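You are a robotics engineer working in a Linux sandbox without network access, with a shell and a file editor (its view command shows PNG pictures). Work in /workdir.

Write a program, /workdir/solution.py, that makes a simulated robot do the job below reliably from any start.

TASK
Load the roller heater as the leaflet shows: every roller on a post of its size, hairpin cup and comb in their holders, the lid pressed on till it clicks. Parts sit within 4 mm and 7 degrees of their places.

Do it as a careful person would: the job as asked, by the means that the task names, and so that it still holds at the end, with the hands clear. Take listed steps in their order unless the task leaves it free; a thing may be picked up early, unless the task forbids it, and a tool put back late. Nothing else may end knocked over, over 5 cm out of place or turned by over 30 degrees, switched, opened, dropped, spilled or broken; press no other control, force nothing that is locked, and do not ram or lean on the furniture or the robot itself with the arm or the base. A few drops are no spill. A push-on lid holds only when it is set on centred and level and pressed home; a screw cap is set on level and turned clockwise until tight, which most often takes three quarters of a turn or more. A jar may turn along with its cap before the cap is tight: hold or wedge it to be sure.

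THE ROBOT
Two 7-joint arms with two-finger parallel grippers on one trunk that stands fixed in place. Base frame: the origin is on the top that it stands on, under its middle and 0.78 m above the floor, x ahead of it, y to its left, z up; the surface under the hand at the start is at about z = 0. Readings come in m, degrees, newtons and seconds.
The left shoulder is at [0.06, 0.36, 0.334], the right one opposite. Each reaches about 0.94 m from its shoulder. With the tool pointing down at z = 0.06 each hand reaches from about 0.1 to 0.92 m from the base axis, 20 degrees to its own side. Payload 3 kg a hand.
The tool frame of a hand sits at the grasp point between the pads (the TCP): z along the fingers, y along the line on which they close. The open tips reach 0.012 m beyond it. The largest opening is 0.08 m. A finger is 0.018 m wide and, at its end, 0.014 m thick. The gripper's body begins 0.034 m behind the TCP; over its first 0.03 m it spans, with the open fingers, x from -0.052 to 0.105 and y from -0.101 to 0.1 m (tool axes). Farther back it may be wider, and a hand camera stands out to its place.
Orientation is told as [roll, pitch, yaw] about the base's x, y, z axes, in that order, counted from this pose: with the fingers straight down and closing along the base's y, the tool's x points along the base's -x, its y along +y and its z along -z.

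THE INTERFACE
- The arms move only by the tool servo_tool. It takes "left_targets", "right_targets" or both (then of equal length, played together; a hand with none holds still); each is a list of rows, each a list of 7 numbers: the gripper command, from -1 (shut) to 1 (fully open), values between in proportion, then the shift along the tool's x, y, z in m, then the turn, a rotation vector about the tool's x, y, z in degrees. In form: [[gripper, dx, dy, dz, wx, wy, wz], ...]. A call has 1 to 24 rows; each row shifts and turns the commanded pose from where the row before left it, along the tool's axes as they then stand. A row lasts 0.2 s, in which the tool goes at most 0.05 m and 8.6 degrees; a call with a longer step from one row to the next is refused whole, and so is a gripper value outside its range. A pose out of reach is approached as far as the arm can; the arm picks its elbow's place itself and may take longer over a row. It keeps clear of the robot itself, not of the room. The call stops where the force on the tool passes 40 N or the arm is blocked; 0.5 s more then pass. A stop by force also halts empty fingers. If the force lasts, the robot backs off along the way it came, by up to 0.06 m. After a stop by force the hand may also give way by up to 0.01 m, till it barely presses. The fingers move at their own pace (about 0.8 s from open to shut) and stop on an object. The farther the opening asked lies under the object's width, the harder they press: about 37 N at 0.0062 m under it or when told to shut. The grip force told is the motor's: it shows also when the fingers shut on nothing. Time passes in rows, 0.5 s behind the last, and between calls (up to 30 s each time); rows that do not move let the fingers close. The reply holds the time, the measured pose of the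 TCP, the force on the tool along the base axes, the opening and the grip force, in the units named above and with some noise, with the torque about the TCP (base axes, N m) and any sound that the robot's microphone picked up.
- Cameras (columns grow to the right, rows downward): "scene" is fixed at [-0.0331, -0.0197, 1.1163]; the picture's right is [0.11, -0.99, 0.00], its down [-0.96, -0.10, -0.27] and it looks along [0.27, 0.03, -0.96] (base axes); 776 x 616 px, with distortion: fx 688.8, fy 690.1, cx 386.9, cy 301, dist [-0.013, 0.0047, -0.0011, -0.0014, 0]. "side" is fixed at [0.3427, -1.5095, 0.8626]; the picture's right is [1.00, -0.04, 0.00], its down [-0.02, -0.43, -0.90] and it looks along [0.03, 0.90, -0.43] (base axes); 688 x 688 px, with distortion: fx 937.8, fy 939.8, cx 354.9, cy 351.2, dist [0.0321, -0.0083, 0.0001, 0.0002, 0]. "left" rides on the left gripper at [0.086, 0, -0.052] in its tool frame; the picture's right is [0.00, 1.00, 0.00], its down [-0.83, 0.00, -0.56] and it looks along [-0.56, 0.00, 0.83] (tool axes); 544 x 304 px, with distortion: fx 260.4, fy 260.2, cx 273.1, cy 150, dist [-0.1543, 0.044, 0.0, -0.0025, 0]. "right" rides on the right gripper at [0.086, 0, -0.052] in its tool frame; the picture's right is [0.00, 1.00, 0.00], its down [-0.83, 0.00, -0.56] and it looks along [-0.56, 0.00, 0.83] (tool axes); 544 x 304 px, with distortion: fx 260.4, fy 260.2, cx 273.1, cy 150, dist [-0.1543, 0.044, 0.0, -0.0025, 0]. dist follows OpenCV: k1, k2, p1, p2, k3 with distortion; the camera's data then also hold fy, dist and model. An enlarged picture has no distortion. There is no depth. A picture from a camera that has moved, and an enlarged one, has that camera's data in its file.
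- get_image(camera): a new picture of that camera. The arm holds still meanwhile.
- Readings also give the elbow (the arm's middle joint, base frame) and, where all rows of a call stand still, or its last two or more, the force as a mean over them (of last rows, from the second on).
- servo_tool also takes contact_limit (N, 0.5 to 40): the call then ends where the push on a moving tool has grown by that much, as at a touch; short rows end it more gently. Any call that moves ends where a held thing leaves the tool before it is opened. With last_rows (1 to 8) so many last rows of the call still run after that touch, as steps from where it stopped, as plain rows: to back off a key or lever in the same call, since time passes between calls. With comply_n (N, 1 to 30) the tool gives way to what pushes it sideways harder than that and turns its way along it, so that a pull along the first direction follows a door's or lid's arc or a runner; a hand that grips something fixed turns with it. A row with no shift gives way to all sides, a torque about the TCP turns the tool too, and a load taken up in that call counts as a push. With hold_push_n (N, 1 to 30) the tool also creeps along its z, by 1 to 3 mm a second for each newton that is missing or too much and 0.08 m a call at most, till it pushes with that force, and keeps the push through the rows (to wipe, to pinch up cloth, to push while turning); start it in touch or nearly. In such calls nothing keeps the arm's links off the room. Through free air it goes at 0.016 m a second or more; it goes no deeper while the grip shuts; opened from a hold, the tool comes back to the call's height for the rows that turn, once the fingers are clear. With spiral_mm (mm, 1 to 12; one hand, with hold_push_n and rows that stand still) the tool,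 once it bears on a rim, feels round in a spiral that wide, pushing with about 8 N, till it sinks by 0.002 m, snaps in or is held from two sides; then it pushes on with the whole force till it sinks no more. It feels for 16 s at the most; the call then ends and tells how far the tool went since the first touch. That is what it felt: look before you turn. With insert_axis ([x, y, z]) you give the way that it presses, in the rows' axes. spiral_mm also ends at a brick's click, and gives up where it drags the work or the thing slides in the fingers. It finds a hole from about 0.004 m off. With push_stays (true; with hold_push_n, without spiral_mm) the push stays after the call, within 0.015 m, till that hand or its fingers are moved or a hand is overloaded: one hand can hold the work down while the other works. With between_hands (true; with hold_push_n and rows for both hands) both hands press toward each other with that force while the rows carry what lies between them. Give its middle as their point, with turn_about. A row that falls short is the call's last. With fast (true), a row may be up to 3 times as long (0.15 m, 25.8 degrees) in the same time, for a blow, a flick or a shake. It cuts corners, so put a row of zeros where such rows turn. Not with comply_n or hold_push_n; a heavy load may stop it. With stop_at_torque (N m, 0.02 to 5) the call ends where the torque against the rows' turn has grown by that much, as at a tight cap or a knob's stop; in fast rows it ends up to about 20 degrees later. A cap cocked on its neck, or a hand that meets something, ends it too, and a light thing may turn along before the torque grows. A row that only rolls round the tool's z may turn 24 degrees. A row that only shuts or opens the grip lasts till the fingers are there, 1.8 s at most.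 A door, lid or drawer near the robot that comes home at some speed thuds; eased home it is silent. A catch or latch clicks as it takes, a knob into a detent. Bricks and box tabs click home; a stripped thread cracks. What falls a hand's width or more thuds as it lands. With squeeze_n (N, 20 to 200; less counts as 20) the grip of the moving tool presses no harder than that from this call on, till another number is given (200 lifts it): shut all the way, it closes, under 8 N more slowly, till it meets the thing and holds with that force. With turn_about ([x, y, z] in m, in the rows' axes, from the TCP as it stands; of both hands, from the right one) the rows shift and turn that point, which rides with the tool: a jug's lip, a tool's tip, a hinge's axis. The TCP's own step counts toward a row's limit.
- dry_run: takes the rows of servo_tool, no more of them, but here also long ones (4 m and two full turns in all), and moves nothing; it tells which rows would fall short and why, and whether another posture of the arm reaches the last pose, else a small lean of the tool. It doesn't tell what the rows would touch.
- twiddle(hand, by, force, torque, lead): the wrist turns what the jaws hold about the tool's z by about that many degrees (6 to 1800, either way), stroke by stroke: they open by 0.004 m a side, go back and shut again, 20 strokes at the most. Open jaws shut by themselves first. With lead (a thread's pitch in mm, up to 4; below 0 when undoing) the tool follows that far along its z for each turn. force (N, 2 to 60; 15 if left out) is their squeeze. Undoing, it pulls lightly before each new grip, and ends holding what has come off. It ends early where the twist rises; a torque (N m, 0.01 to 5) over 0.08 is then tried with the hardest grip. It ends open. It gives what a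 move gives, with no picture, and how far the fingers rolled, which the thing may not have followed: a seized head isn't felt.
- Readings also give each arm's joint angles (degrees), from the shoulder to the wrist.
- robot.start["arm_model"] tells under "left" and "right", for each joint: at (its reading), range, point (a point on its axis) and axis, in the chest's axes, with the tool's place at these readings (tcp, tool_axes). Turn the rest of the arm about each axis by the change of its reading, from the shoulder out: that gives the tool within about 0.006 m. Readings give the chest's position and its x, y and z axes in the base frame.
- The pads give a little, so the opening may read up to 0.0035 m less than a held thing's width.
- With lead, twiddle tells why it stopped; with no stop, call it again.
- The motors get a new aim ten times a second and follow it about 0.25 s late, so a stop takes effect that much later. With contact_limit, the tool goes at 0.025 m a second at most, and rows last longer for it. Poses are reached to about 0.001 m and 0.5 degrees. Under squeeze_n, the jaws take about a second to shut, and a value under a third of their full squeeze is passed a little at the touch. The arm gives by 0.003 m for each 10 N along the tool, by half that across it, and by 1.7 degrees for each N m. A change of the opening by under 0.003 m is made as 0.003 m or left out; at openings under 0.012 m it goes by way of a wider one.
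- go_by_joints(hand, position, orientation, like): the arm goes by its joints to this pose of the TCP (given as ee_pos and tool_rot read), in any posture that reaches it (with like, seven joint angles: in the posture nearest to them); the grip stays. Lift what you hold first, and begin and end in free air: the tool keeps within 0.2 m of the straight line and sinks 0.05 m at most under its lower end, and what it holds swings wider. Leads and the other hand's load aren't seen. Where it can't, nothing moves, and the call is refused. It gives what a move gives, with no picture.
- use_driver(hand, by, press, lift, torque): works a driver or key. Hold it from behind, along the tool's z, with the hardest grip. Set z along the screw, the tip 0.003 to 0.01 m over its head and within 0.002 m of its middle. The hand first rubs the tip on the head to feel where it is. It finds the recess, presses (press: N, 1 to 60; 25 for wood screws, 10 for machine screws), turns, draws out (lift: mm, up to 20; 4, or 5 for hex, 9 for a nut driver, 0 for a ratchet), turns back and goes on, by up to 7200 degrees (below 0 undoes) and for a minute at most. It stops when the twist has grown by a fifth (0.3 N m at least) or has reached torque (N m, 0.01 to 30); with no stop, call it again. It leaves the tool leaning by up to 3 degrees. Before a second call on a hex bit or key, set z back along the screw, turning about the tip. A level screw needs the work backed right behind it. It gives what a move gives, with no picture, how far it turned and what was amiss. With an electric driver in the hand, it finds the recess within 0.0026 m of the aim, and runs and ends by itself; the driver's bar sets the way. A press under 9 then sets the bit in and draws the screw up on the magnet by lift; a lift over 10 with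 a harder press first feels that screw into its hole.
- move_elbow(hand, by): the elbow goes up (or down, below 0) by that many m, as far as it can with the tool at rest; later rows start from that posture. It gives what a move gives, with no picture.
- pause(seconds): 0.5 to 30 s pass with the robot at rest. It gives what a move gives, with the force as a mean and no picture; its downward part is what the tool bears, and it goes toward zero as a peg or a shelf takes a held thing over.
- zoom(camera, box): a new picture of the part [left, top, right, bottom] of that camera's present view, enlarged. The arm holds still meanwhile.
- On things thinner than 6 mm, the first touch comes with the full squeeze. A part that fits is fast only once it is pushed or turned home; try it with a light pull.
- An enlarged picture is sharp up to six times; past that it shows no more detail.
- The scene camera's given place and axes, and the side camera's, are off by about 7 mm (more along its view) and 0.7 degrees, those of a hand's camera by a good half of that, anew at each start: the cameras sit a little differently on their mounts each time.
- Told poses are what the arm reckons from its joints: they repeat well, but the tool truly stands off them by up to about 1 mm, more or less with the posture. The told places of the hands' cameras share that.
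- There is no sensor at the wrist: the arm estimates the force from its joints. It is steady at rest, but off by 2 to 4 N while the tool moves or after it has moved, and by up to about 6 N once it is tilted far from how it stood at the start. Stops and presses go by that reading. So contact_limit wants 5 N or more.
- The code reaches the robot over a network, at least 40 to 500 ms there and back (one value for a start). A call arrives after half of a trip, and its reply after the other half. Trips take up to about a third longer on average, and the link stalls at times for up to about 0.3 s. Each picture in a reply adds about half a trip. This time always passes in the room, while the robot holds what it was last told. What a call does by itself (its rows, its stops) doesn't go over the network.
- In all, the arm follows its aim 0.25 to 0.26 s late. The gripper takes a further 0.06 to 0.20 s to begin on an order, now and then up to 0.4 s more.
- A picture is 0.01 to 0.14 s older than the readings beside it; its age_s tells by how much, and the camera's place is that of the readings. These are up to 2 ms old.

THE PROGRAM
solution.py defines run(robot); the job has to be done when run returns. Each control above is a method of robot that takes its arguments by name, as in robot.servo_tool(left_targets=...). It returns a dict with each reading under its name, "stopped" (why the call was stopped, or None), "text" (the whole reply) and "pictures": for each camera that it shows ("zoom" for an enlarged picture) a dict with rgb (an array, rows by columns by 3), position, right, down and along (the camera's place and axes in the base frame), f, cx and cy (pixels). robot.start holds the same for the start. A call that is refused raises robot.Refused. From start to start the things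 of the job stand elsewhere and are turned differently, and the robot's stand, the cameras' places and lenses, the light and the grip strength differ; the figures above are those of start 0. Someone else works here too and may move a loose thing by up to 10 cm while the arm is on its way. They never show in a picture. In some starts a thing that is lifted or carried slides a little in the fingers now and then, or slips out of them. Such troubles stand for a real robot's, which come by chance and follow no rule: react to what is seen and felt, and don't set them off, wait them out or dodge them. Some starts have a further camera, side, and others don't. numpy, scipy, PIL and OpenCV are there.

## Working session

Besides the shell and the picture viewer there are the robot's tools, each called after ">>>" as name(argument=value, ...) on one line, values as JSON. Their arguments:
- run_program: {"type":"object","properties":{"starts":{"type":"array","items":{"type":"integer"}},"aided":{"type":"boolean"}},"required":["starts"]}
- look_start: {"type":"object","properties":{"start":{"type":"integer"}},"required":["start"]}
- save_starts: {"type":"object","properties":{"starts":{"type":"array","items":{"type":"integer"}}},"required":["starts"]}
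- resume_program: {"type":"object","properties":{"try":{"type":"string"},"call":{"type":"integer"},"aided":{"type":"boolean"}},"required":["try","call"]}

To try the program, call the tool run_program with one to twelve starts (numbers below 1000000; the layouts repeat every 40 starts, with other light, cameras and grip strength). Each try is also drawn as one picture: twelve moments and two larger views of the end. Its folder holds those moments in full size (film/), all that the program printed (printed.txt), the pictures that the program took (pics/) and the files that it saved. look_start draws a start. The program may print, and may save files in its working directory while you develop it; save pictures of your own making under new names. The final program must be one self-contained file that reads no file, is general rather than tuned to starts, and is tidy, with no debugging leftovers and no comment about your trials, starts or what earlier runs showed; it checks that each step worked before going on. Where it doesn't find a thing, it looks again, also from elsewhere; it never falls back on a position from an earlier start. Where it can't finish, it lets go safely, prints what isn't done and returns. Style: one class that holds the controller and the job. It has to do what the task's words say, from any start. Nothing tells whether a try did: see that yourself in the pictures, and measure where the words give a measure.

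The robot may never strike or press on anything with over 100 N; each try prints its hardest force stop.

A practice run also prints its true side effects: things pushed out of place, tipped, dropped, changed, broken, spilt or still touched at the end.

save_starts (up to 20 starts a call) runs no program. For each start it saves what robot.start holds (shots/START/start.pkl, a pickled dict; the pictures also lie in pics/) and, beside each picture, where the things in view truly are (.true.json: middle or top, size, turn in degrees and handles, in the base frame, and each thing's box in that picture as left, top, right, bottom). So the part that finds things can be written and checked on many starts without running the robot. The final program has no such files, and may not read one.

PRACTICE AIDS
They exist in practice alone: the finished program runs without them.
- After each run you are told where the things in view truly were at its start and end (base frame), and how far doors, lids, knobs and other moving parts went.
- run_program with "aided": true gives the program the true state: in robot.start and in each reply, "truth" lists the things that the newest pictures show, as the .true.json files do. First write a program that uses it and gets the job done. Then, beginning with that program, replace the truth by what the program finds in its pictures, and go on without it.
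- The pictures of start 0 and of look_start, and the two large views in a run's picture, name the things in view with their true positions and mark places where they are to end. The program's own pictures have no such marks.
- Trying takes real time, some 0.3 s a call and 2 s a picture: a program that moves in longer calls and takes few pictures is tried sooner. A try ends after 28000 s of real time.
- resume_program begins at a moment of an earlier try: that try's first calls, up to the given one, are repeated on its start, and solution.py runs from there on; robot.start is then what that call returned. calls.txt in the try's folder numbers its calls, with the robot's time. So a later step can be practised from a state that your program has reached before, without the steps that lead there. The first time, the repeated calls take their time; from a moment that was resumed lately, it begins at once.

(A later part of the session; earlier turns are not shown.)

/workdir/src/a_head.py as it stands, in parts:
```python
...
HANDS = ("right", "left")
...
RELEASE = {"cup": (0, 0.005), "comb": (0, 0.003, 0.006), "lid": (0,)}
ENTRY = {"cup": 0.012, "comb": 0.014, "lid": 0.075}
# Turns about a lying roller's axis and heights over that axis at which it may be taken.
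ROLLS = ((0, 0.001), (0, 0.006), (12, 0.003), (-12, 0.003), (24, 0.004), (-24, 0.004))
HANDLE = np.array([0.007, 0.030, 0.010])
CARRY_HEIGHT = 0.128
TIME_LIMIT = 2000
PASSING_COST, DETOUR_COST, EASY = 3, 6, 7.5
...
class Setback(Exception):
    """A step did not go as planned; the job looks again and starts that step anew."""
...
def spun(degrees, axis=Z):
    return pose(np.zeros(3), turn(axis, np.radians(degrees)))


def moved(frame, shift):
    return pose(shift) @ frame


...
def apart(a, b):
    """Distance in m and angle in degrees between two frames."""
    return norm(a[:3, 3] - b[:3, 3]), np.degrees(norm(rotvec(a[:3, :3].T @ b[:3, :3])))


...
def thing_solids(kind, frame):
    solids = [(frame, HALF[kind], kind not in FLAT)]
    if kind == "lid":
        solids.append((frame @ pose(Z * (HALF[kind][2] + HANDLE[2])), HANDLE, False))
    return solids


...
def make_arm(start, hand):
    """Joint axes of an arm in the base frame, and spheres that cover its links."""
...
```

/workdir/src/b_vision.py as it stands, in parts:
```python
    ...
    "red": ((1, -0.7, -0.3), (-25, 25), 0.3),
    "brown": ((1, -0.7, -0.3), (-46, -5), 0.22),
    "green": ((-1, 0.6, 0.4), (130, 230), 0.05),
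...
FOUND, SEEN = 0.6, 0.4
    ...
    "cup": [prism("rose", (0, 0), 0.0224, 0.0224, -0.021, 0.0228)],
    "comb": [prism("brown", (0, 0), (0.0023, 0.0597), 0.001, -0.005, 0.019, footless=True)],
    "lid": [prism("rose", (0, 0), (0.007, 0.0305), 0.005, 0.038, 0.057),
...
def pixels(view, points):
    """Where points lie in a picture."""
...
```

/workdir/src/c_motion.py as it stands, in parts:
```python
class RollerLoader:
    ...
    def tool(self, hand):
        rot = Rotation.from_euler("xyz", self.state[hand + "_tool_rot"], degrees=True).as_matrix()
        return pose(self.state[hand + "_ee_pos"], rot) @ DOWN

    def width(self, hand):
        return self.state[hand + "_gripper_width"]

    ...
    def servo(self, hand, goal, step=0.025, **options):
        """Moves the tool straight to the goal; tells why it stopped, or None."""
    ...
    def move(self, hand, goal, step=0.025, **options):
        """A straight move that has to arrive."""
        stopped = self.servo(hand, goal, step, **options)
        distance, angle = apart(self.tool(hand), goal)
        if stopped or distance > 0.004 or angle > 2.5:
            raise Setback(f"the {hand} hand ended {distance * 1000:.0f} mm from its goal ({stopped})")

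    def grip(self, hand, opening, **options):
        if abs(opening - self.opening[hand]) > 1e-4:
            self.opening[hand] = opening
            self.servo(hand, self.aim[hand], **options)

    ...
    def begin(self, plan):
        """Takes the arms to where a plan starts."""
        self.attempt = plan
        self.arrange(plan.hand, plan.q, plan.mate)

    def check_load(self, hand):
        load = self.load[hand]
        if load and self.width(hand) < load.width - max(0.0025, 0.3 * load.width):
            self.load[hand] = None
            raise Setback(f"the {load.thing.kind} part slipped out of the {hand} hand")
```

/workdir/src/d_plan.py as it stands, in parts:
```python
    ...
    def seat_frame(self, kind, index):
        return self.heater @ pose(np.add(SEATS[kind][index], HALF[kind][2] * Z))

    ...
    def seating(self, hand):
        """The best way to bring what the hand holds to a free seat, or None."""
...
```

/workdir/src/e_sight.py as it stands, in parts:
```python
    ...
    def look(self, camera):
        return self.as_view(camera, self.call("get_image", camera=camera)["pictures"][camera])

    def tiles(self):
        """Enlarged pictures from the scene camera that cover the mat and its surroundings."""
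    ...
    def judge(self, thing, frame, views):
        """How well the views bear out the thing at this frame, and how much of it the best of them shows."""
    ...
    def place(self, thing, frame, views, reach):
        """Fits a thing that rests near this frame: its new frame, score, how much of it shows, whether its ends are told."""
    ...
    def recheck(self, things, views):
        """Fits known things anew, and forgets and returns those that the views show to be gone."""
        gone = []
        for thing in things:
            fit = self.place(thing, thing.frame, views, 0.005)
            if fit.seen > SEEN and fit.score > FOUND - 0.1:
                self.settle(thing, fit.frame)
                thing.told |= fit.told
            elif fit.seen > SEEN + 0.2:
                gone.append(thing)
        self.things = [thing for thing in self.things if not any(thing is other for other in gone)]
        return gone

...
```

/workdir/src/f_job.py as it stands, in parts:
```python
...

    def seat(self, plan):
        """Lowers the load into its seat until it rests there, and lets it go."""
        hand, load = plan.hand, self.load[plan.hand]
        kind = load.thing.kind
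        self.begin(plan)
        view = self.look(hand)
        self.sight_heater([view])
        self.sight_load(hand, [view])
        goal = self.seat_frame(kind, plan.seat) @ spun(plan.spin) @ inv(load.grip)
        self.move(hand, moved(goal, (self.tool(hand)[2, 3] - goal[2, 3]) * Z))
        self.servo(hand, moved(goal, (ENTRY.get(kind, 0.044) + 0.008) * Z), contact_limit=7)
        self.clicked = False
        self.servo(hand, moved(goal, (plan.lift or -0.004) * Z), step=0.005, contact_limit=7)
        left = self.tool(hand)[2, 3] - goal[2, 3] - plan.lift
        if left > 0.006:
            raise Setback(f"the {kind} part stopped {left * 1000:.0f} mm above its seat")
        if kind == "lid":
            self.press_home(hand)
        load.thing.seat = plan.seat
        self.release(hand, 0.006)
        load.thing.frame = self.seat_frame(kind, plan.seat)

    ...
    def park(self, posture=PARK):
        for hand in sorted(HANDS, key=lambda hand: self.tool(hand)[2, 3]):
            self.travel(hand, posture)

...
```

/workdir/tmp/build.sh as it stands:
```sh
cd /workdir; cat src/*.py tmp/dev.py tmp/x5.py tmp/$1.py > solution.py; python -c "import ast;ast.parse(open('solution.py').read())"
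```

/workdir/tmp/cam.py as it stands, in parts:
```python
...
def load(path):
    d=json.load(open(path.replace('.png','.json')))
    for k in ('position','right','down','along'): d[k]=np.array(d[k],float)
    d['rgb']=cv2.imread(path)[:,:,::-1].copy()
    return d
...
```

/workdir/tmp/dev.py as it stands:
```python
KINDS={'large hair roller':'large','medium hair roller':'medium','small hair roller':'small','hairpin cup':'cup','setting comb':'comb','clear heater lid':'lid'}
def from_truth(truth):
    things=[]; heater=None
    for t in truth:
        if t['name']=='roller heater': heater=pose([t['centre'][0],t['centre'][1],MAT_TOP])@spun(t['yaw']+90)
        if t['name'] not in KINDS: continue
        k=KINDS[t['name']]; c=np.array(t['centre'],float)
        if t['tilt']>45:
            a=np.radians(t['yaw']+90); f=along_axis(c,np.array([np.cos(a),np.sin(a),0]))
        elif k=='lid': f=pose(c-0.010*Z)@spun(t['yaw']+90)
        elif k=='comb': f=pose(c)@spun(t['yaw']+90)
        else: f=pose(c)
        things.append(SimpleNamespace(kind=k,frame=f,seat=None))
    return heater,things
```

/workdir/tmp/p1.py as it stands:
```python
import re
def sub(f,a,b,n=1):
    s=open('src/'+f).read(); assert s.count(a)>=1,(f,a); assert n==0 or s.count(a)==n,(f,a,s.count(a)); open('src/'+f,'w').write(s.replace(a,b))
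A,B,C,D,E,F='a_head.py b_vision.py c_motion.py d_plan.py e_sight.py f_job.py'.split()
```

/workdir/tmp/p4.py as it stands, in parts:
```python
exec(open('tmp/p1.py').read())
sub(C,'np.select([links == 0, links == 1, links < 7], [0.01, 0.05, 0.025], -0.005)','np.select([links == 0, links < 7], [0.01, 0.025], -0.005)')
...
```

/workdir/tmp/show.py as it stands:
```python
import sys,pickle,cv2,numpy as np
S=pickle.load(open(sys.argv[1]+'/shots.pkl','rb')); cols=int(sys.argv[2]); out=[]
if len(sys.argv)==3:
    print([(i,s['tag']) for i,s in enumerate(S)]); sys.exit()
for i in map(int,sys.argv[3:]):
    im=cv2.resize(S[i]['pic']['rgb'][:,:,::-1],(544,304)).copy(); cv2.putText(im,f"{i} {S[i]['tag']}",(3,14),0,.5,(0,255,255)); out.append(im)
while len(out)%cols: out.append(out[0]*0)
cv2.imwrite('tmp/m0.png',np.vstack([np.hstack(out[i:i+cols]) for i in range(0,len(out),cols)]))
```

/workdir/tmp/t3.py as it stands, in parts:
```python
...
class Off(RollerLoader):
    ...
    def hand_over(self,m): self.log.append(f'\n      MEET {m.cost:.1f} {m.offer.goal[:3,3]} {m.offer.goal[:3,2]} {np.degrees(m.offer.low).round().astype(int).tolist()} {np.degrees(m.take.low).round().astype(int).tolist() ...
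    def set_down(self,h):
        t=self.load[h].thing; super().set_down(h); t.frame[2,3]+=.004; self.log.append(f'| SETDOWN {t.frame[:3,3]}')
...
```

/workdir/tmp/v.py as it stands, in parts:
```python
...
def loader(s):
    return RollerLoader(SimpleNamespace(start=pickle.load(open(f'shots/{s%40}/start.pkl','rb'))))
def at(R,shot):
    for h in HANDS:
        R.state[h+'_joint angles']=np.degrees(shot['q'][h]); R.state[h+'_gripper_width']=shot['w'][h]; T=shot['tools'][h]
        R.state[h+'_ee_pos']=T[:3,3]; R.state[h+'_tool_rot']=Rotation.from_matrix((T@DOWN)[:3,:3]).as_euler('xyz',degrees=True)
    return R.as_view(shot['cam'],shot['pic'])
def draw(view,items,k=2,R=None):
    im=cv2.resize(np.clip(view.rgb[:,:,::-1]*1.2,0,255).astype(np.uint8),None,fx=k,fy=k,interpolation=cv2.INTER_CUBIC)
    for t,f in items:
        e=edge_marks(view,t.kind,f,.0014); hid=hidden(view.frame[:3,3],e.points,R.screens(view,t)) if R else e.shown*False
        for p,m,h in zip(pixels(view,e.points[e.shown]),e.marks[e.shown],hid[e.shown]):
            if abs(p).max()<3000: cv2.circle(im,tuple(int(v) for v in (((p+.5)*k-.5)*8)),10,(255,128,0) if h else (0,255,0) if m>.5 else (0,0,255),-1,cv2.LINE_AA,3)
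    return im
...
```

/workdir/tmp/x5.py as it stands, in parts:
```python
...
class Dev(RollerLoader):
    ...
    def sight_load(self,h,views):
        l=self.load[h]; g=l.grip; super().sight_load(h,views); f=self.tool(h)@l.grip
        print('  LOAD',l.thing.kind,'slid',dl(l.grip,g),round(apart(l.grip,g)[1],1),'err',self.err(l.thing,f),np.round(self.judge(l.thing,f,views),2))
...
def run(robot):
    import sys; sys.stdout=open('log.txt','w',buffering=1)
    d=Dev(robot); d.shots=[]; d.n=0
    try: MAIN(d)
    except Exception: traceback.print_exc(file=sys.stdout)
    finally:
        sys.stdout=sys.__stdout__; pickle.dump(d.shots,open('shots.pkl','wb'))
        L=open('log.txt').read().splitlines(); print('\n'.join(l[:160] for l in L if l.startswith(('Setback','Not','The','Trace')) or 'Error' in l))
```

```bash
cd /workdir && export OMP_NUM_THREADS=1 && python tmp/h3.py v "COLOURS['brown']=((2,-2.2,0),(-46,-5),.22)" "LOOKS['comb']=[prism('brown',(0,0),(.0023,.0597),.001,-.005,.019,limits=(.1,0,0),footless=True)]" | grep -vE "^empty|start44 1[123]"; for mix in "(2,-2.1,0)" "(2,-2.35,.25)"; do python tmp/h3.py q "COLOURS['brown']=($mix,(-46,-5),.22)" "LOOKS['comb']=[prism('brown',(0,0),(.0023,.0597),.001,-.005,.019,limits=(.1,0,0),footless=True)]"; done
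```

```text
tile 015_start22 21 mean [0.11 0.85 0.   0.03 1.  ] range [0.05 1.87 0.02 0.07 0.  ] minscore 1.00
tile 015_start22 135 mean [0.24 0.81 0.   0.08 1.  ] range [0.03 1.92 0.02 0.1  0.  ] minscore 1.00
hand 015_start5 122 mean [-0.18 -3.55 -0.03  0.46  0.98] range [0.08 9.86 0.09 0.08 0.1 ] minscore 0.90
hand 015_start5 123 mean [-0.02 -0.48 -0.04  0.27  0.97] range [0.02 0.48 0.12 0.04 0.01] minscore 0.96
tile 015_start5 21 mean [-0.35 -1.91 -0.01  0.03  0.99] range [0.02 2.74 0.02 0.03 0.06] minscore 0.94
tile 015_start5 118 mean [-0.37 -2.43 -0.01  0.13  0.99] range [0.04 5.23 0.02 0.1  0.07] minscore 0.93
seated 015_start5 125 mean [-0.03 -1.49  0.    0.27  0.9 ] range [0.02 5.66 0.02 0.09 0.06] minscore 0.85
held 015_start5 124 mean [-0.19 -0.12 -1.53  1.15  0.93] range [0.09 6.06 1.68 2.16 0.11] minscore 0.89
hand 016_start41 129 mean [-0.32 -0.66 -0.01  0.3   1.  ] range [0.04 0.2  0.06 0.18 0.  ] minscore 1.00
hand 016_start41 130 mean [-0.14  0.36 -0.03  0.15  1.  ] range [0.04 1.87 0.07 0.24 0.  ] minscore 1.00
tile 016_start41 21 mean [-0.71 -1.07 -0.01  0.11  1.  ] range [0.01 0.04 0.03 0.03 0.  ] minscore 1.00
tile 016_start41 125 mean [-0.72 -1.21 -0.01  0.14  1.  ] range [0.01 0.05 0.03 0.03 0.  ] minscore 1.00
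seated 016_start41 132 mean [-0.2  -0.35 -0.01  0.15  0.96] range [0.01 0.02 0.02 0.02 0.  ] minscore 0.96
held 016_start41 131 mean [ 0.15 -0.05 -0.68  1.09  1.  ] range [0.17 6.01 3.47 1.   0.  ] minscore 1.00
hand 016_start44 107 mean [ 0.87 -0.18 -0.04  0.03  1.  ] range [0.02 0.05 0.01 0.06 0.  ] minscore 1.00
hand 016_start44 108 mean [ 1.45 -0.03 -0.17  0.16  0.97] range [0.04 0.04 0.01 0.12 0.  ] minscore 0.97
hand 016_start44 143 mean [ 1.04 -0.05 -0.03  1.03  0.96] range [0.33 0.05 0.02 0.64 0.01] minscore 0.96
hand 016_start44 144 mean [ 1.31 -0.04 -0.19  0.06  0.98] range [0.04 0.03 0.01 0.08 0.  ] minscore 0.98
tile 016_start44 20 mean [0.16 2.72 0.01 0.27 0.86] range [0.26 0.59 0.03 0.44 0.03] minscore 0.86
seated 016_start44 146 mean [ 0.22  0.41 -0.01  0.4   0.98] range [0.01 0.02 0.02 0.03 0.  ] minscore 0.97
held 016_start44 145 mean [ 0.24  3.21 -0.48  2.51  0.88] range [0.22 5.96 2.88 4.7  0.06] minscore 0.87
tile 016_start62 21 mean [-0.   -1.23 -0.    0.02  1.  ] range [0.01 0.06 0.02 0.04 0.  ] minscore 1.00
tile 016_start62 82 mean [ 2.43 -1.23 -0.    0.64  0.97] range [0.04 5.38 0.01 0.38 0.15] minscore 0.85
hand 016_start66 118 mean [ 0.01 -3.66 -0.03  0.09  0.99] range [0.11 8.13 0.09 0.28 0.04] minscore 0.96
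hand 016_start66 119 mean [-0.13 -1.38 -0.05  0.05  1.  ] range [0.02 0.46 0.1  0.06 0.01] minscore 0.99
tile 016_start66 23 mean [-0.97 -1.78 -0.03  0.08  1.  ] range [0.01 0.04 0.03 0.03 0.  ] minscore 1.00
tile 016_start66 114 mean [-1.05 -1.77 -0.03  0.06  1.  ] range [0.01 0.05 0.03 0.03 0.  ] minscore 1.00
seated 016_start66 121 mean [-0.21  0.38 -0.04  0.1   1.  ] range [0.01 0.04 0.02 0.03 0.  ] minscore 1.00
held 016_start66 120 mean [ 0.05 -0.03  0.22  0.81  0.99] range [0.13 6.02 2.38 1.39 0.02] minscore 0.98
hand 017_start102 113 mean [ 0.68 -2.87 -0.05  0.39  0.99] range [0.04 0.4  0.09 0.08 0.02] minscore 0.98
hand 017_start102 114 mean [ 0.46 -3.38 -0.12  0.47  0.93] range [0.83 1.6  0.15 0.61 0.06] minscore 0.90
hand 017_start102 119 mean [ 0.67 -1.31 -0.    0.42  0.86] range [0.57 3.06 0.02 1.06 0.03] minscore 0.83
hand 017_start102 124 mean [ 0.85 -0.47 -0.01  0.24  0.91] range [0.02 0.22 0.01 0.13 0.01] minscore 0.91
hand 017_start102 125 mean [ 0.42  0.63 -0.01  0.08  0.88] range [0.02 3.84 0.03 0.07 0.2 ] minscore 0.80
tile 017_start102 21 mean [ 1.08 -1.16 -0.    0.14  1.  ] range [0.01 0.08 0.02 0.03 0.  ] minscore 1.00
tile 017_start102 120 mean [ 1.07 -1.33 -0.01  0.19  1.  ] range [0.01 0.07 0.02 0.03 0.  ] minscore 1.00
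seated 017_start102 129 mean [-0.35 -0.2  -0.    1.1   0.29] range [8.54 5.31 0.03 1.76 0.51] minscore 0.18
held 017_start102 126 mean [-0.01 -0.18  0.37  0.91  0.66] range [0.05 5.01 2.72 3.06 0.06] minscore 0.63
held 017_start102 127 mean [ 0.29 -2.23 -2.15  3.61  0.86] range [0.07 4.63 3.25 4.55 0.03] minscore 0.84
held 017_start102 128 mean [-0.14  0.11 -2.26  1.62  0.94] range [0.19 6.02 2.77 1.31 0.08] minscore 0.90
hand 017_start106 124 mean [ 0.31 -0.05 -0.    0.35  1.  ] range [0.07 0.42 0.06 0.22 0.  ] minscore 1.00
hand 017_start106 125 mean [ 0.4   0.53 -0.02  0.18  1.  ] range [0.03 2.38 0.05 0.09 0.  ] minscore 1.00
tile 017_start106 21 mean [-0.64 -1.54 -0.01  0.27  1.  ] range [0.01 0.11 0.02 0.04 0.  ] minscore 1.00
tile 017_start106 120 mean [-0.67 -1.47 -0.01  0.31  1.  ] range [0.01 0.06 0.02 0.05 0.  ] minscore 1.00
seated 017_start106 127 mean [ 0.05 -0.23  0.02  0.18  0.86] range [0.05 4.39 0.02 0.27 0.  ] minscore 0.86
held 017_start106 126 mean [ 0.12 -0.01  0.55  1.15  0.88] range [0.1  6.03 2.54 2.11 0.09] minscore 0.83
hand 017_start81 104 mean [ 0.97 -0.36 -0.01  0.4   1.  ] range [0.06 0.27 0.06 0.18 0.  ] minscore 1.00
hand 017_start81 105 mean [0.89 0.49 0.   0.11 1.  ] range [0.03 0.68 0.1  0.06 0.  ] minscore 1.00
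tile 017_start81 21 mean [ 2.31 -1.49 -0.    0.26  0.97] range [0.05 3.85 0.02 0.07 0.13] minscore 0.87
tile 017_start81 100 mean [ 2.2  -1.34 -0.    0.36  0.98] range [0.06 2.57 0.02 0.18 0.1 ] minscore 0.90
seated 017_start81 107 mean [ 0.02 -2.49  0.    0.16  0.86] range [0.03 4.68 0.02 0.09 0.01] minscore 0.85
held 017_start81 106 mean [ 0.19 -0.01 -0.31  1.21  0.85] range [0.11 6.   3.53 1.57 0.13] minscore 0.79
hand 017_start84 101 mean [-1.25  0.29  0.01  0.14  0.86] range [0.08 0.07 0.01 0.25 0.01] minscore 0.86
hand 017_start84 106 mean [-1.17  0.21  0.    0.04  0.88] range [0.02 0.06 0.02 0.07 0.01] minscore 0.87
tile 017_start84 21 mean [-0.23 -1.04 -0.01  0.11  1.  ] range [0.02 1.93 0.03 0.04 0.01] minscore 0.99
tile 017_start84 132 mean [-0.23 -1.11 -0.01  0.01  0.98] range [0.01 3.32 0.03 0.03 0.08] minscore 0.92
tile 20 rms [1.07 1.85 0.01 0.23 0.98] max [2.44 6.61 0.04 0.94 1.  ] score low [0.85 0.86 0.86 0.87 0.9 ]
hand 31 rms [1.01 1.66 0.08 0.46 0.97] max [ 1.92 11.38  0.2   1.44  1.  ] score low [0.8  0.83 0.86 0.87 0.9 ]
seated 7 rms [1.51 2.07 0.02 0.54 0.87] max [5.19 5.99 0.05 2.01 1.  ] score low [0.18 0.85 0.85 0.86 0.96]
held 9 rms [0.18 2.56 1.59 2.04 0.89] max [0.34 6.97 3.63 5.57 1.  ] score low [0.63 0.79 0.83 0.84 0.87]
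tile 20 rms [1.03 1.97 0.01 0.41 0.98] max [2.49 7.02 0.05 3.25 1.  ] score low [0.54 0.59 0.86 0.86 0.87]
hand 31 rms [0.98 1.07 0.07 0.29 0.98] max [1.95 3.32 0.19 1.66 1.  ] score low [0.74 0.8  0.87 0.94 0.97]
seated 7 rms [1.35 2.19 0.02 0.67 0.89] max [5.39 6.13 0.03 2.4  1.  ] score low [0.21 0.85 0.85 0.85 0.97]
empty 7 rms [2.94 3.49 0.01 1.   0.26] max [5.39 6.99 0.02 5.65 0.3 ] score low [0.   0.   0.15 0.22 0.22]
held 9 rms [0.23 2.43 1.57 1.9  0.92] max [0.5  7.03 3.46 5.41 1.  ] score low [0.7  0.86 0.86 0.86 0.88]
tile 20 rms [1.04 1.95 0.01 0.24 0.99] max [2.44 6.51 0.05 0.83 1.  ] score low [0.54 0.84 0.86 0.86 0.88]
hand 31 rms [0.96 1.03 0.08 0.28 0.99] max [1.56 3.12 0.18 0.81 1.  ] score low [0.8  0.82 0.87 0.94 0.97]
seated 7 rms [1.36 2.2  0.02 0.65 0.89] max [5.37 6.1  0.03 2.3  1.  ] score low [0.22 0.85 0.85 0.85 0.96]
empty 7 rms [3.02 3.56 0.01 1.   0.24] max [5.34 7.04 0.03 5.54 0.3 ] score low [0.   0.   0.   0.13 0.21]
held 9 rms [0.22 2.47 1.55 1.92 0.92] max [0.47 6.98 3.48 5.51 1.  ] score low [0.68 0.86 0.86 0.87 0.88]
```

```bash
cd /workdir && python - <<'E'
exec(open('tmp/p1.py').read())
sub(B,'"brown": ((1, -0.7, -0.3),','"brown": ((2, -2.35, 0.25),')
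sub(B,'-0.005, 0.019, footless=True)','-0.005, 0.019, (0.1, 0, 0), footless=True)')
E
grep -A22 "TAKE comb" runs/017_start81/log.txt | cut -c1-200; sed -n '335,365p' runs/017_start81/calls.txt | cut -c1-150; ls tmp/m_*.py; cat tmp/m_res*.py 2>/dev/null | head -30
```

```text
TAKE comb [0.263  0.2698 0.029 ]  right 3.7 0.0192 
  #336 servo r {} t=635.6 p=[0.3986, -0.5964, 0.5306] rot=[-0.1, 0.0, 0.0] F=[0.5, 0.3, 0.1] T=[0.15, 0.09, -0.01] w=0.0208 g=0.1 stop=None []
  SNAP 104 right take comb
  SIGHT comb moved [-1.7  0.6  0. ] err  [1. 1.]
  #342 servo r {} t=648.1 p=[0.2621, 0.2536, 0.0867] rot=[0.0, 0.1, 89.5] F=[-0.5, -1.4, 0.5] T=[0.3, 0.09, -0.01] w=0.0208 g=0.0 stop=None []
  SNAP 105 right take comb
  SIGHT comb moved [-2.1  0.1  0. ] err  [1. 1.]
  #344 servo r {} t=650.1 p=[0.2592, 0.2533, 0.0711] rot=[0.0, 0.1, 87.9] F=[-1.0, 0.2, -1.0] T=[-0.04, -0.13, 0.01] w=0.0208 g=0.1 stop=None []
  #345 servo r {'contact_limit': 10} t=652.0 p=[0.2588, 0.2531, 0.0467] rot=[0.0, 0.1, 87.9] F=[-0.8, 0.1, 0.1] T=[0.06, 0.04, 0.13] w=0.0208 g=0.0 stop=None []
  #346 servo r {'squeeze_n': 40} t=653.6 p=[0.2597, 0.2529, 0.0469] rot=[-0.1, 0.1, 88.1] F=[1.3, 0.1, 0.5] T=[-0.03, -0.2, 0.29] w=0.0043 g=41.2 stop=None []
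  #347 servo r {} t=655.6 p=[0.2583, 0.2535, 0.1563] rot=[0.0, 0.0, 87.7] F=[-1.0, -0.2, -2.4] T=[0.03, -0.07, -0.32] w=0.0043 g=40.9 stop=None []
SEAT right 0 0.003 2.6 0.0068
  SNAP 106 right seat comb
  LOAD comb slid [-0.  -0.   1.1] 1.3 err  [0.29 0.47]
  #350 servo r {} t=660.1 p=[0.2598, 0.0182, 0.1698] rot=[0.0, 1.1, 89.5] F=[-0.9, 1.2, -1.3] T=[0.09, 0.13, -0.19] w=0.0043 g=41.1 stop=None []
  #351 servo r {'contact_limit': 7} t=663.7 p=[0.2599, 0.0182, 0.1047] rot=[0.0, 1.1, 89.6] F=[-1.1, -0.3, 0.6] T=[0.11, -0.06, -0.05] w=0.0043 g=41.4 stop=None []
  #352 servo r {'contact_limit': 7} t=665.5 p=[0.2598, 0.0182, 0.0855] rot=[0.0, 1.1, 89.6] F=[-2.1, 0.3, 0.6] T=[-0.08, -0.04, -0.03] w=0.0043 g=40.6 stop=None []
  #353 servo r {} t=667.3 p=[0.2597, 0.0182, 0.0856] rot=[0.0, 1.1, 89.6] F=[-1.9, 0.1, 0.8] T=[-0.07, -0.04, -0.04] w=0.0111 g=0.0 stop=None []
  #354 servo r {} t=668.9 p=[0.2595, 0.0178, 0.1362] rot=[0.0, 1.1, 89.5] F=[-1.2, -1.0, -2.1] T=[0.3, 0.0, -0.22] w=0.0111 g=0.0 stop=None []
SURVEY shots 107 110 missing {} seated 12
TAKE lid [0.4672 0.3    0.0512]  left 0.7 0.0318 
  #362 servo l {} t=683.4 p=[0.398, 0.598, 0.5309] rot=[0.0, -0.2, -0.2] F=[1.1, 1.5, 0.6] T=[-0.19, 0.1, 0.11] w=0.0308 g=0.0 stop=None []
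  SNAP 111 left take lid
335 632.8 s zoom
336 635.6 s servo_tool
337 640.0 s go_by_joints
338 642.7 s go_by_joints
339 645.4 s go_by_joints
340 645.8 s get_image
341 646.6 s dry_run
342 648.1 s servo_tool
343 648.6 s get_image
344 650.1 s servo_tool
345 652.0 s servo_tool
346 653.6 s servo_tool
347 655.6 s servo_tool
348 658.2 s go_by_joints
349 658.6 s get_image
350 660.1 s servo_tool
351 663.7 s servo_tool
352 665.5 s servo_tool
353 667.3 s servo_tool
354 668.9 s servo_tool
355 671.7 s go_by_joints
356 674.4 s go_by_joints
357 678.7 s go_by_joints
358 679.2 s zoom
359 679.9 s zoom
360 680.7 s zoom
361 681.4 s zoom
362 683.4 s servo_tool
363 685.8 s go_by_joints
364 686.2 s get_image
365 687.0 s dry_run
tmp/m_all.py
tmp/m_survey.py
```

```bash
cd /workdir && cat >> tmp/x5.py <<'E'
def restore(d,run,i,load=None):
    sh=pickle.load(open(f'/workdir/runs/{run}/shots.pkl','rb'))[i]
    d.mounts,d.whites,d.heater,d.mat,d.things,d.prepared=sh['mounts'],sh['whites'],sh['heater'],sh['mat'],[SimpleNamespace(**t) for t in sh['things']],True
    for h in HANDS: d.opening[h]=d.width(h)
    if load:
        for h,(k,g) in sh['loads'].items():
            t=min((t for t in d.things if t.kind==k and t.seat is None),key=lambda t:apart(t.frame,d.tool(h))[0])
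            d.load[h]=SimpleNamespace(thing=t,grip=g,width=d.width(h),breadth=d.width(h)+.001,clear_of=None,passed=False); d.opening[h]=0
def tru(d,name): return [(t['centre'],t['yaw'],t['tilt']) for t in d.truth if name in t['name']]
E
cat > tmp/m_e1.py <<'E'
def MAIN(d):
    st0=pickle.load(open('/workdir/shots/1/start.pkl','rb')); d.arms={h:make_arm(st0,h) for h in HANDS}; d.robot.start=dict(d.robot.start,pictures=st0['pictures'])
    restore(d,'017_start81',106,True); h='right'; load=d.load[h]; home=d.tool(h)
    p=d.seating(h); d.begin(p); d.look(h); print(tru(d,'comb'),tru(d,'roller heater'))
    goal=d.seat_frame('comb',0)@spun(p.spin)@inv(load.grip)
    for off in ((0,0),(0,.002),(0,-.002),(.002,0),(0,.0035),(0,-.005)):
        g=moved(goal,[*off,0]); d.move(h,moved(g,.024*Z)); d.look(h); a=tru(d,'comb')
        d.servo(h,moved(g,.003*Z),step=.005,contact_limit=7); d.look(h); print('OFF',off,'left',(d.tool(h)[2,3]-g[2,3]-.003)*1000,a,tru(d,'comb'),tru(d,'roller heater'))
        d.servo(h,moved(g,.024*Z))
    d.move(h,moved(g,.09*Z)); v=d.look(h); d.sight_load(h,[v]); print(tru(d,'comb'))
    d.move(h,home); d.move(h,moved(home,-.08*Z)); d.grip(h,.02); d.load[h]=None; d.move(h,moved(home,-.02*Z)); d.look(h); print('DROP',tru(d,'comb')); d.move(h,moved(home,.05*Z)); d.look(h); d.park(); d.tiles()
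E
sh tmp/build.sh m_e1
```

```text
(no output)
```

>>> resume_program(try="017_start81", call=347, aided=true)

```text
start 81: the program ran to its end; ended at 719 s after 48 calls; force stops 0; side effects: none; picture: runs/018_start81/film.png
truly, at the start (base frame, m): roller heater middle [0.345, -0.01, 0.052], turned -90.0 degrees; large hair roller middle [0.191, -0.385, 0.031], turned 163.0 degrees; large hair roller middle [0.167, -0.256, 0.02], turned -86.0 degrees; large hair roller middle [0.404, -0.277, 0.04], turned -90.0 degrees; large hair roller middle [0.476, -0.205, 0.04], turned -90.0 degrees; medium hair roller middle [0.26, -0.205, 0.04], turned -90.0 degrees; medium hair roller middle [0.332, -0.349, 0.04], turned -90.0 degrees; medium hair roller middle [0.476, -0.277, 0.04], turned -90.0 degrees; small hair roller middle [0.26, -0.277, 0.04], turned -90.0 degrees; small hair roller middle [0.332, -0.277, 0.04], turned -90.0 degrees; small hair roller middle [0.404, -0.205, 0.04], turned -90.0 degrees; hairpin cup middle [0.404, -0.349, 0.032], turned -90.0 degrees; setting comb middle [0.26, 0.27, 0.029], turned -90.0 degrees; clear heater lid middle [0.405, 0.292, 0.062], turned -90.0 degrees; iron heat dial middle [0.495, -0.535, 0.085], turned to 0.0 degrees (shut 0.0, open 270.0); iron middle [0.48, -0.535, 0.082], turned 0.0 degrees
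truly, at the end (base frame, m): roller heater middle [0.345, -0.01, 0.052], turned -90.0 degrees; large hair roller middle [0.417, -0.104, 0.081], turned -153.0 degrees; large hair roller middle [0.418, -0.041, 0.081], turned 135.0 degrees; large hair roller middle [0.418, 0.082, 0.081], turned -60.0 degrees; large hair roller middle [0.418, 0.021, 0.081], turned -106.0 degrees; medium hair roller middle [0.364, 0.084, 0.081], turned 14.0 degrees; medium hair roller middle [0.364, 0.027, 0.081], turned -16.0 degrees; medium hair roller middle [0.364, -0.03, 0.081], turned -135.0 degrees; small hair roller middle [0.313, 0.026, 0.081], turned -31.0 degrees; small hair roller middle [0.313, -0.031, 0.081], turned -16.0 degrees; small hair roller middle [0.313, 0.083, 0.081], turned 15.0 degrees; hairpin cup middle [0.336, -0.096, 0.073], turned -45.0 degrees; setting comb middle [0.257, 0.27, 0.029], turned -90.0 degrees; clear heater lid middle [0.465, 0.301, 0.062], turned -91.0 degrees
truly, parts that move: iron heat dial turns from 0 (shut) to 270 (open) degrees: 0 at the start, 0 to 0 on the way, 0 at the end
```

```bash
cd /workdir && grep -vE "SNAP" runs/018_start81/log.txt | cut -c1-260; python tmp/show.py runs/018_start81 2 1 2 12 13 14 15
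```

```text
[([0.259, 0.035, 0.151], -90.0, 0)] [([0.345, -0.01, 0.052], -90.0, 0)]
  #3 servo r {} t=660.6 p=[0.2601, 0.0181, 0.1046] rot=[0.0, 0.1, 89.6] F=[-1.4, 0.6, 0.1] T=[-0.08, -0.16, -0.05] w=0.0043 g=40.9 stop=None []
  #5 servo r {'contact_limit': 7} t=663.3 p=[0.26, 0.0181, 0.0836] rot=[0.0, 0.1, 89.6] F=[-1.0, 0.1, 0.4] T=[-0.05, -0.04, 0.12] w=0.0043 g=41.0 stop=None []
OFF (0, 0) left -0.24553769547423515 [([0.26, 0.035, 0.087], -90.0, 0)] [([0.26, 0.035, 0.066], -90.0, 0)] [([0.345, -0.01, 0.052], -90.0, 0)]
  #7 servo r {} t=665.2 p=[0.2602, 0.0176, 0.105] rot=[0.0, 0.1, 89.7] F=[-0.4, 1.1, -1.5] T=[-0.13, 0.19, -0.08] w=0.0043 g=41.0 stop=None []
  #8 servo r {} t=666.4 p=[0.2599, 0.0197, 0.1049] rot=[0.0, 0.1, 89.6] F=[-0.3, -0.1, -0.5] T=[0.18, -0.02, -0.2] w=0.0043 g=41.1 stop=None []
  #10 servo r {'contact_limit': 7} t=669.1 p=[0.26, 0.0195, 0.0928] rot=[0.0, 0.1, 89.6] F=[-1.2, -1.0, 0.3] T=[0.22, 0.0, -0.04] w=0.0043 g=40.7 stop=stopped in row 5 (right hand): the force on the tool changed by as much as was asked; the commanded pose now 
OFF (0, 0.002) left 8.954462304525766 [([0.26, 0.037, 0.087], -90.0, 0)] [([0.26, 0.036, 0.075], -90.0, 0)] [([0.345, -0.01, 0.052], -90.0, 0)]
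  #12 servo r {} t=671.0 p=[0.2597, 0.0208, 0.105] rot=[0.0, 0.1, 89.6] F=[-0.4, -0.3, -3.4] T=[0.26, 0.03, -0.24] w=0.0043 g=41.1 stop=None []
  #13 servo r {} t=672.2 p=[0.2599, 0.0175, 0.105] rot=[0.0, 0.1, 89.6] F=[-0.2, 0.0, -2.8] T=[0.22, 0.22, -0.03] w=0.0043 g=40.9 stop=None []
  #15 servo r {'contact_limit': 7} t=674.9 p=[0.2597, 0.0169, 0.0838] rot=[0.0, 0.1, 89.7] F=[-1.5, 0.5, 1.1] T=[0.12, -0.04, -0.01] w=0.0043 g=41.2 stop=None []
OFF (0, -0.002) left -0.04553769547422943 [([0.26, 0.034, 0.087], -90.0, 0)] [([0.26, 0.034, 0.066], -90.0, 0)] [([0.345, -0.01, 0.052], -90.0, 0)]
  #17 servo r {} t=676.8 p=[0.2598, 0.0169, 0.1049] rot=[0.0, 0.1, 89.6] F=[-0.8, -0.6, -1.7] T=[0.21, -0.07, -0.16] w=0.0043 g=41.3 stop=None []
  #18 servo r {} t=678.0 p=[0.2619, 0.0181, 0.105] rot=[0.0, 0.1, 89.6] F=[-1.5, -0.8, -0.4] T=[0.21, -0.11, -0.06] w=0.0043 g=40.8 stop=None []
  #20 servo r {'contact_limit': 7} t=680.6 p=[0.2615, 0.0188, 0.0937] rot=[0.1, 0.2, 89.5] F=[-2.9, -1.7, -1.1] T=[0.19, -0.07, -0.26] w=0.0043 g=40.8 stop=stopped in row 5 (right hand): the force on the tool changed by as much as was asked; the commanded pose
OFF (0.002, 0) left 9.854462304525777 [([0.262, 0.035, 0.087], -90.0, 0)] [([0.261, 0.036, 0.077], -90.0, 1)] [([0.345, -0.01, 0.052], -90.0, 0)]
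  #22 servo r {} t=682.5 p=[0.2616, 0.0182, 0.1055] rot=[0.0, 0.1, 89.6] F=[-2.4, -0.3, -2.0] T=[0.05, -0.19, -0.21] w=0.0043 g=40.9 stop=None []
  #23 servo r {} t=683.7 p=[0.26, 0.021, 0.105] rot=[0.0, 0.1, 89.7] F=[-1.7, -1.6, -0.9] T=[0.25, -0.21, -0.08] w=0.0043 g=40.9 stop=None []
  #25 servo r {'contact_limit': 7} t=686.5 p=[0.2604, 0.0221, 0.0929] rot=[0.0, 0.1, 89.7] F=[-1.3, -0.9, -0.4] T=[0.08, -0.13, 0.01] w=0.0043 g=41.4 stop=stopped in row 5 (right hand): the force on the tool changed by as much as was asked; the commanded pose 
OFF (0, 0.0035) left 9.054462304525769 [([0.26, 0.038, 0.088], -90.0, 1)] [([0.26, 0.039, 0.076], -90.0, 1)] [([0.345, -0.01, 0.052], -90.0, 0)]
  #27 servo r {} t=688.4 p=[0.2599, 0.0207, 0.1052] rot=[0.0, 0.1, 89.6] F=[-0.9, -0.3, -2.4] T=[0.05, 0.08, -0.15] w=0.0043 g=41.4 stop=None []
  #28 servo r {} t=689.6 p=[0.2596, 0.0125, 0.1053] rot=[0.0, 0.0, 89.6] F=[-0.9, 1.6, -0.7] T=[-0.18, 0.1, -0.16] w=0.0043 g=40.6 stop=None []
  #30 servo r {'contact_limit': 7} t=692.1 p=[0.2598, 0.0127, 0.0951] rot=[0.0, 0.1, 89.6] F=[-1.8, 0.6, -1.3] T=[-0.08, -0.02, -0.15] w=0.0043 g=41.2 stop=stopped in row 4 (right hand): the force on the tool changed by as much as was asked; the commanded pose
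OFF (0, -0.005) left 11.254462304525775 [([0.26, 0.03, 0.088], -90.0, 1)] [([0.26, 0.03, 0.078], -90.0, 1)] [([0.345, -0.01, 0.052], -90.0, 0)]
  #32 servo r {} t=694.0 p=[0.2593, 0.0125, 0.1051] rot=[0.0, 0.1, 89.6] F=[-1.2, 0.5, -2.7] T=[0.12, 0.01, -0.2] w=0.0043 g=41.4 stop=None []
  #33 servo r {} t=695.6 p=[0.2591, 0.0124, 0.1709] rot=[0.0, 0.1, 89.6] F=[-1.0, 0.1, -1.3] T=[0.08, 0.03, -0.3] w=0.0043 g=40.9 stop=None []
  LOAD comb slid [ 0.  -0.   0.9] 1.2 err [ 0.2 -0.1 -1.8] [0.98 0.54]
[([0.259, 0.03, 0.154], -90.0, 1)]
  #35 servo r {} t=699.3 p=[0.2567, 0.2533, 0.1573] rot=[0.0, -0.3, 88.0] F=[-1.6, -1.3, 0.0] T=[0.21, -0.1, -0.16] w=0.0043 g=41.3 stop=None []
  #36 servo r {} t=701.3 p=[0.2574, 0.253, 0.0774] rot=[0.0, -0.4, 88.0] F=[-4.0, -0.1, 0.6] T=[0.1, -0.31, -0.05] w=0.0043 g=40.9 stop=None []
  #37 servo r {} t=702.7 p=[0.2574, 0.2529, 0.0772] rot=[0.0, -0.3, 88.0] F=[-3.8, -0.1, 0.8] T=[0.1, -0.31, -0.05] w=0.0203 g=0.1 stop=None []
  #38 servo r {} t=704.3 p=[0.2576, 0.2532, 0.1372] rot=[0.0, -0.2, 88.0] F=[-0.8, -0.1, -0.9] T=[0.12, 0.09, -0.18] w=0.0203 g=0.1 stop=None []
DROP [([0.257, 0.27, 0.029], -90.0, 11)]
  #40 servo r {} t=706.6 p=[0.2569, 0.2529, 0.2067] rot=[-0.1, 0.0, 88.0] F=[-1.4, -0.1, -2.0] T=[0.08, -0.11, -0.29] w=0.0203 g=0.0 stop=None []
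```

View /workdir/tmp/m0.png

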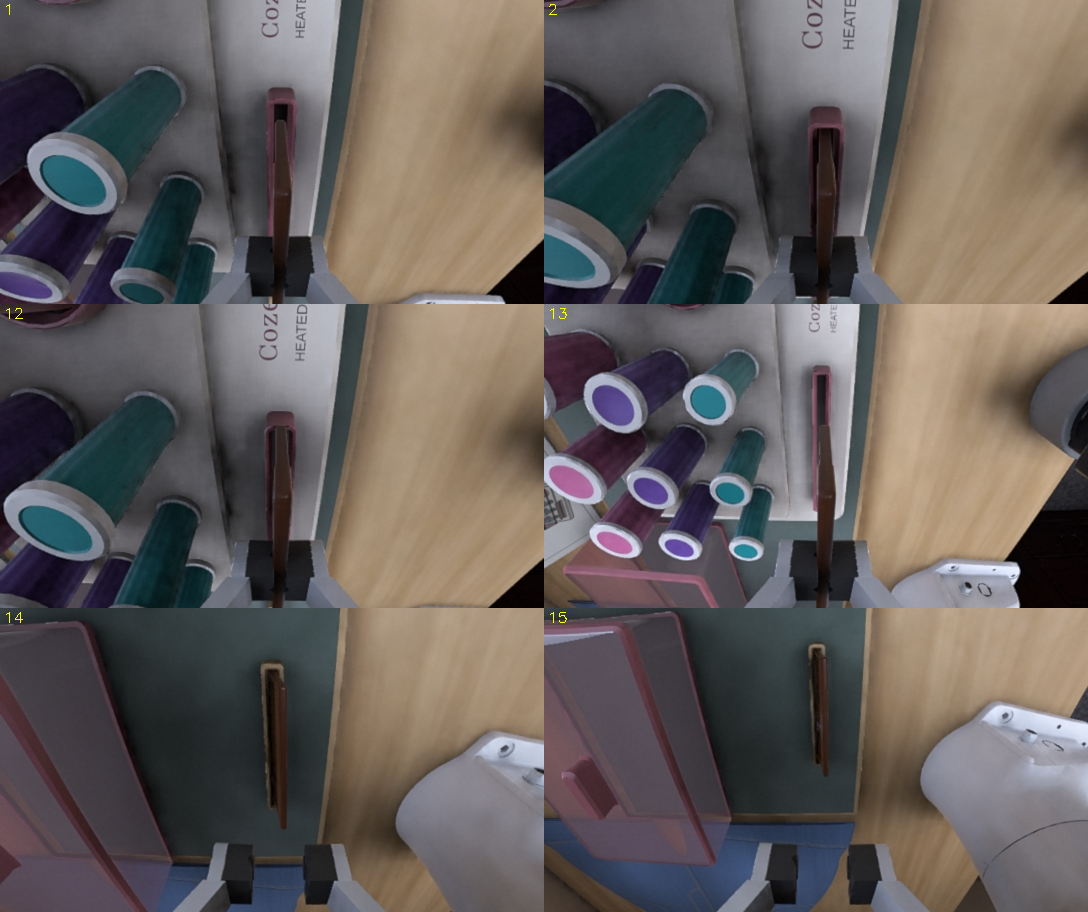

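```bash
cd /workdir && export OMP_NUM_THREADS=1 && grep -h "LOAD" runs/01[3-7]*/log.txt | grep -v "0.0 err" | cut -c1-120; cat > tmp/h4.py <<'E'
exec(open('tmp/v.py').read())
lib=pickle.load(open('tmp/comblib.pkl','rb')); out=[]
for what,run,i,tr,shots in lib:
    if what!='seated': continue
    R=loader(int(run.split('start')[1])); sh=shots[0]
    R.mounts=sh['mounts']; R.whites=sh['whites']; R.heater,R.mat,R.things=sh['heater'],sh['mat'],[SimpleNamespace(**t) for t in sh['things']]
    V=[at(R,x) for x in shots]; t=[t for t in R.things if t.kind=='comb'][0]
    v=V[1]; im=draw(v,[(t,tr)],2,R); p=(pixels(v,tr[:3,3])*2).astype(int); im=np.pad(im,((200,200),(300,300),(0,0))); out.append(im[p[1]+200-70:p[1]+200+70,p[0]+300-250:p[0]+300+250]); print(run,R.judge(t,tr,V),tr[:3,3])
cv2.imwrite('tmp/m0.png',np.vstack(out))
E
python tmp/h4.py
```

```text
  LOAD large slid [-2.6  0.   1.8] 1.3 err [ 0.4  0.  -0.1] [0.85 1.  ]
  LOAD small slid [-1.   0.   0.1] 0.9 err [ 1.5  0.9 -1.2] [0.99 0.87]
  LOAD large slid [-1.6  0.   2.2] 2.8 err [-0.4  0.7  1. ] [0.83 1.  ]
  LOAD medium slid [-0.2  0.   1. ] 5.0 err [0.5 0.  0.6] [0.92 1.  ]
  LOAD small slid [-0.8  0.   1. ] 1.8 err [-0.5 -0.3  0.6] [0.91 1.  ]
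  LOAD cup slid [ 0.3 -0.   1.2] 0.1 err [-0.2  1.5 -0.8] [0.79 0.71]
  LOAD lid slid [ 0.8  0.  -0.7] 0.1 err [-0.  -0.5  1.4] [0.86 0.51]
  LOAD large slid [-1.3  0.   1.5] 1.3 err [-0.1 -0.7 -0.9] [0.26 0.88]
  LOAD large slid [-1.1  0.   3.7] 1.4 err [-0.7 -0.6 -0.3] [0.93 0.98]
  LOAD lid slid [ 0.5  0.  -0.7] 0.5 err [ 0.2 -0.1  1.1] [0.88 0.45]
  LOAD large slid [-0.4  0.   0.5] 2.3 err [-0.5  0.9  0.8] [0.3 1. ]
  LOAD medium slid [-0.7 -0.   2.2] 1.1 err [-0.3  0.3  1.3] [0.94 0.93]
  LOAD medium slid [-0.3  0.  -0. ] 1.4 err [-1.1 -0.   1.2] [0.85 1.  ]
  LOAD lid slid [ 0.2 -0.  -0.9] 0.2 err [-1.  -0.3  1.3] [0.99 0.4 ]
  LOAD small slid [-0.1  0.  -0.7] 3.2 err  [1. 1.]
  LOAD lid slid [ 0.2  0.  -0.8] 0.2 err  [0.83 0.5 ]
  LOAD medium slid [-1.   0.   1.4] 3.5 err  [0.88 1.  ]
  LOAD lid slid [ 0.2  0.  -0.7] 0.2 err  [0.86 0.51]
  LOAD large slid [-0.4  0.   0.6] 0.3 err  [0.82 1.  ]
  LOAD comb slid [-0.  -0.   1.1] 1.3 err  [0.29 0.47]
  LOAD lid slid [ 0.   0.  -1.4] 0.1 err  [0.79 0.48]
runs/015_start5 (np.float64(0.9090909090909091), np.float64(1.0)) [0.26 0.19 0.06]
runs/016_start41 (np.float64(0.973955537735883), np.float64(1.0)) [0.26 0.03 0.06]
runs/016_start44 (np.float64(0.9060643399165857), np.float64(1.0)) [0.2  0.09 0.06]
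runs/016_start66 (np.float64(1.0), np.float64(1.0)) [0.26 0.03 0.06]
runs/017_start102 (np.float64(0.5235433503525273), np.float64(1.0)) [0.21 0.08 0.06]
runs/017_start106 (np.float64(0.7215980832616385), np.float64(1.0)) [0.26 0.03 0.06]
runs/017_start81 (np.float64(0.8666666666666667), np.float64(1.0)) [0.26 0.04 0.06]
```

View /workdir/tmp/m0.png

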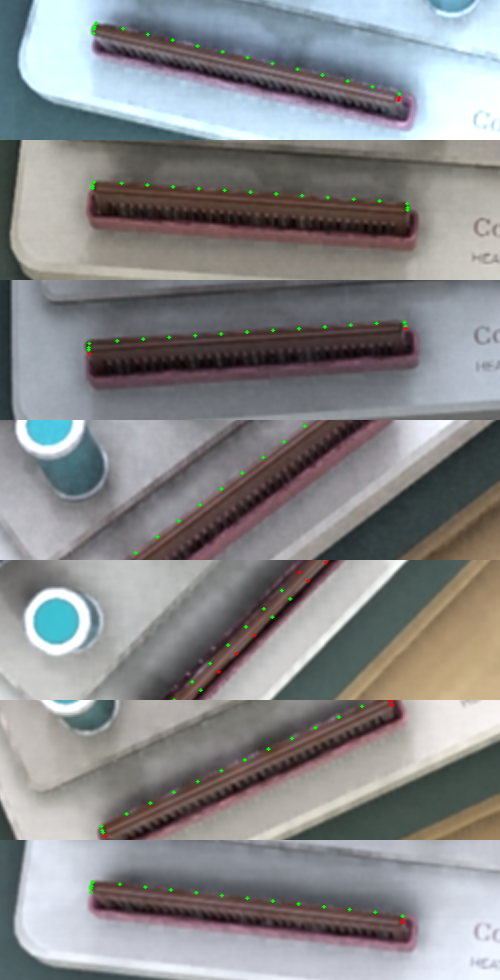

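```bash
cd /workdir && export OMP_NUM_THREADS=1 && python - <<'E'
exec(open('tmp/p1.py').read())
sub(A,'''ENTRY = {"cup": 0.012, "comb": 0.014, "lid": 0.075}
''','''ENTRY = {"cup": 0.012, "comb": 0.014, "lid": 0.075}
# Where a part is tried when it catches on its seat's rim, in steps of its play there.
PLAY = {"cup": 0.0022, "comb": 0.0018}
FEELING = np.array([(0, 0), (0, 1), (0, -1), (1, 0), (-1, 0), (0, 2), (0, -2),
                    (1, 1), (-1, -1), (1, -1), (-1, 1), (0, 3), (0, -3)])
''')
s=open('src/'+F).read()
a=s.index("        self.servo(hand, moved(goal, (ENTRY"); b=s.index('''        if kind == "lid":
            self.press_home''')
s=s[:a]+'''        aims = [moved(goal, shift) for shift in PLAY.get(kind, 0.003) * FEELING @ self.heater[:3, :2].T]
        if not any(self.lower(hand, aim, plan.lift) for aim in aims):
            raise Setback(f"the {kind} part does not go into its seat")
'''+s[b:]
s=s.replace('''    def seat(self, plan):
        """Lowers the load into its seat until it rests there, and lets it go."""''','''    def lower(self, hand, goal, lift):
        """Lowers the load to that lift over the goal and tells whether it got there; if it caught, it is raised again."""
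        over = ENTRY.get(self.load[hand].thing.kind, 0.044) + 0.008
        self.servo(hand, moved(goal, over * Z), contact_limit=7)
        self.clicked = False
        self.servo(hand, moved(goal, (lift or -0.004) * Z), step=0.005, contact_limit=7)
        height = self.tool(hand)[2, 3] - goal[2, 3]
        if height < max(0.006, lift + 0.002):
            return True
        self.servo(hand, moved(self.tool(hand), max(over - height, 0.004) * Z))
        return False

    def seat(self, plan):
        """Brings the load into its seat and lets it go."""''')
open('src/'+F,'w').write(s)
sub(C,'''        if load and self.width(hand) < load.width - max(0.0025, 0.3 * load.width):''','''        if load and self.width(hand) < 0.5 * load.width:''')
sub(E,'''        for thing in things:
            fit = self.place(thing, thing.frame, views, 0.005)
''','''        for thing in things:
            if thing.seat is not None and self.judge(thing, thing.frame, views)[0] > FOUND - 0.1:
                continue
            fit = self.place(thing, thing.frame, views, 0.005)
''')
E
python - <<'E'
s=open('/workdir/tmp/x5.py').read()
s=s.replace("    def set_down(self,h):","    def lower(self,h,g,l):\n        r=super().lower(h,g,l)\n        if not r: print('  CAUGHT',self.load[h].thing.kind)\n        return r\n    def set_down(self,h):")
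s=s.replace("('Setback','Not','The','Trace')","('Setback','Not','The','Trace','  CAUGHT')")
open('/workdir/tmp/x5.py','w').write(s)
E
grep -h "commanded pose" runs/018_start81/log.txt | head -1 | cut -c150-; sh tmp/build.sh m_all; timeout 200 python tmp/t3.py 0 2 26 | cut -c1-200
```

```text
p=stopped in row 5 (right hand): the force on the tool changed by as much as was asked; the commanded pose now lies on the row's line, as far along as the tool got []
The heater is loaded and its lid has clicked.
26 seated 13 t 31   medium [ 0.166 -0.229] LY  l c10.0 gap 5 room 40 lean 18 off [-0.001  0.     0.019] | SETDOWN [ 0.285 -0.26   0.025] 
  small [ 0.196 -0.347]   l c8.7 gap 8 room 9 lean 24 | seat lift 0 l c6.2 gap 10 room 86 lean 24 
  small [ 0.197 -0.4  ]   l c9.8 gap 17 room 19 lean 36 | seat lift 0.012 l c10.6 gap 5 room 59 lean 36 
```

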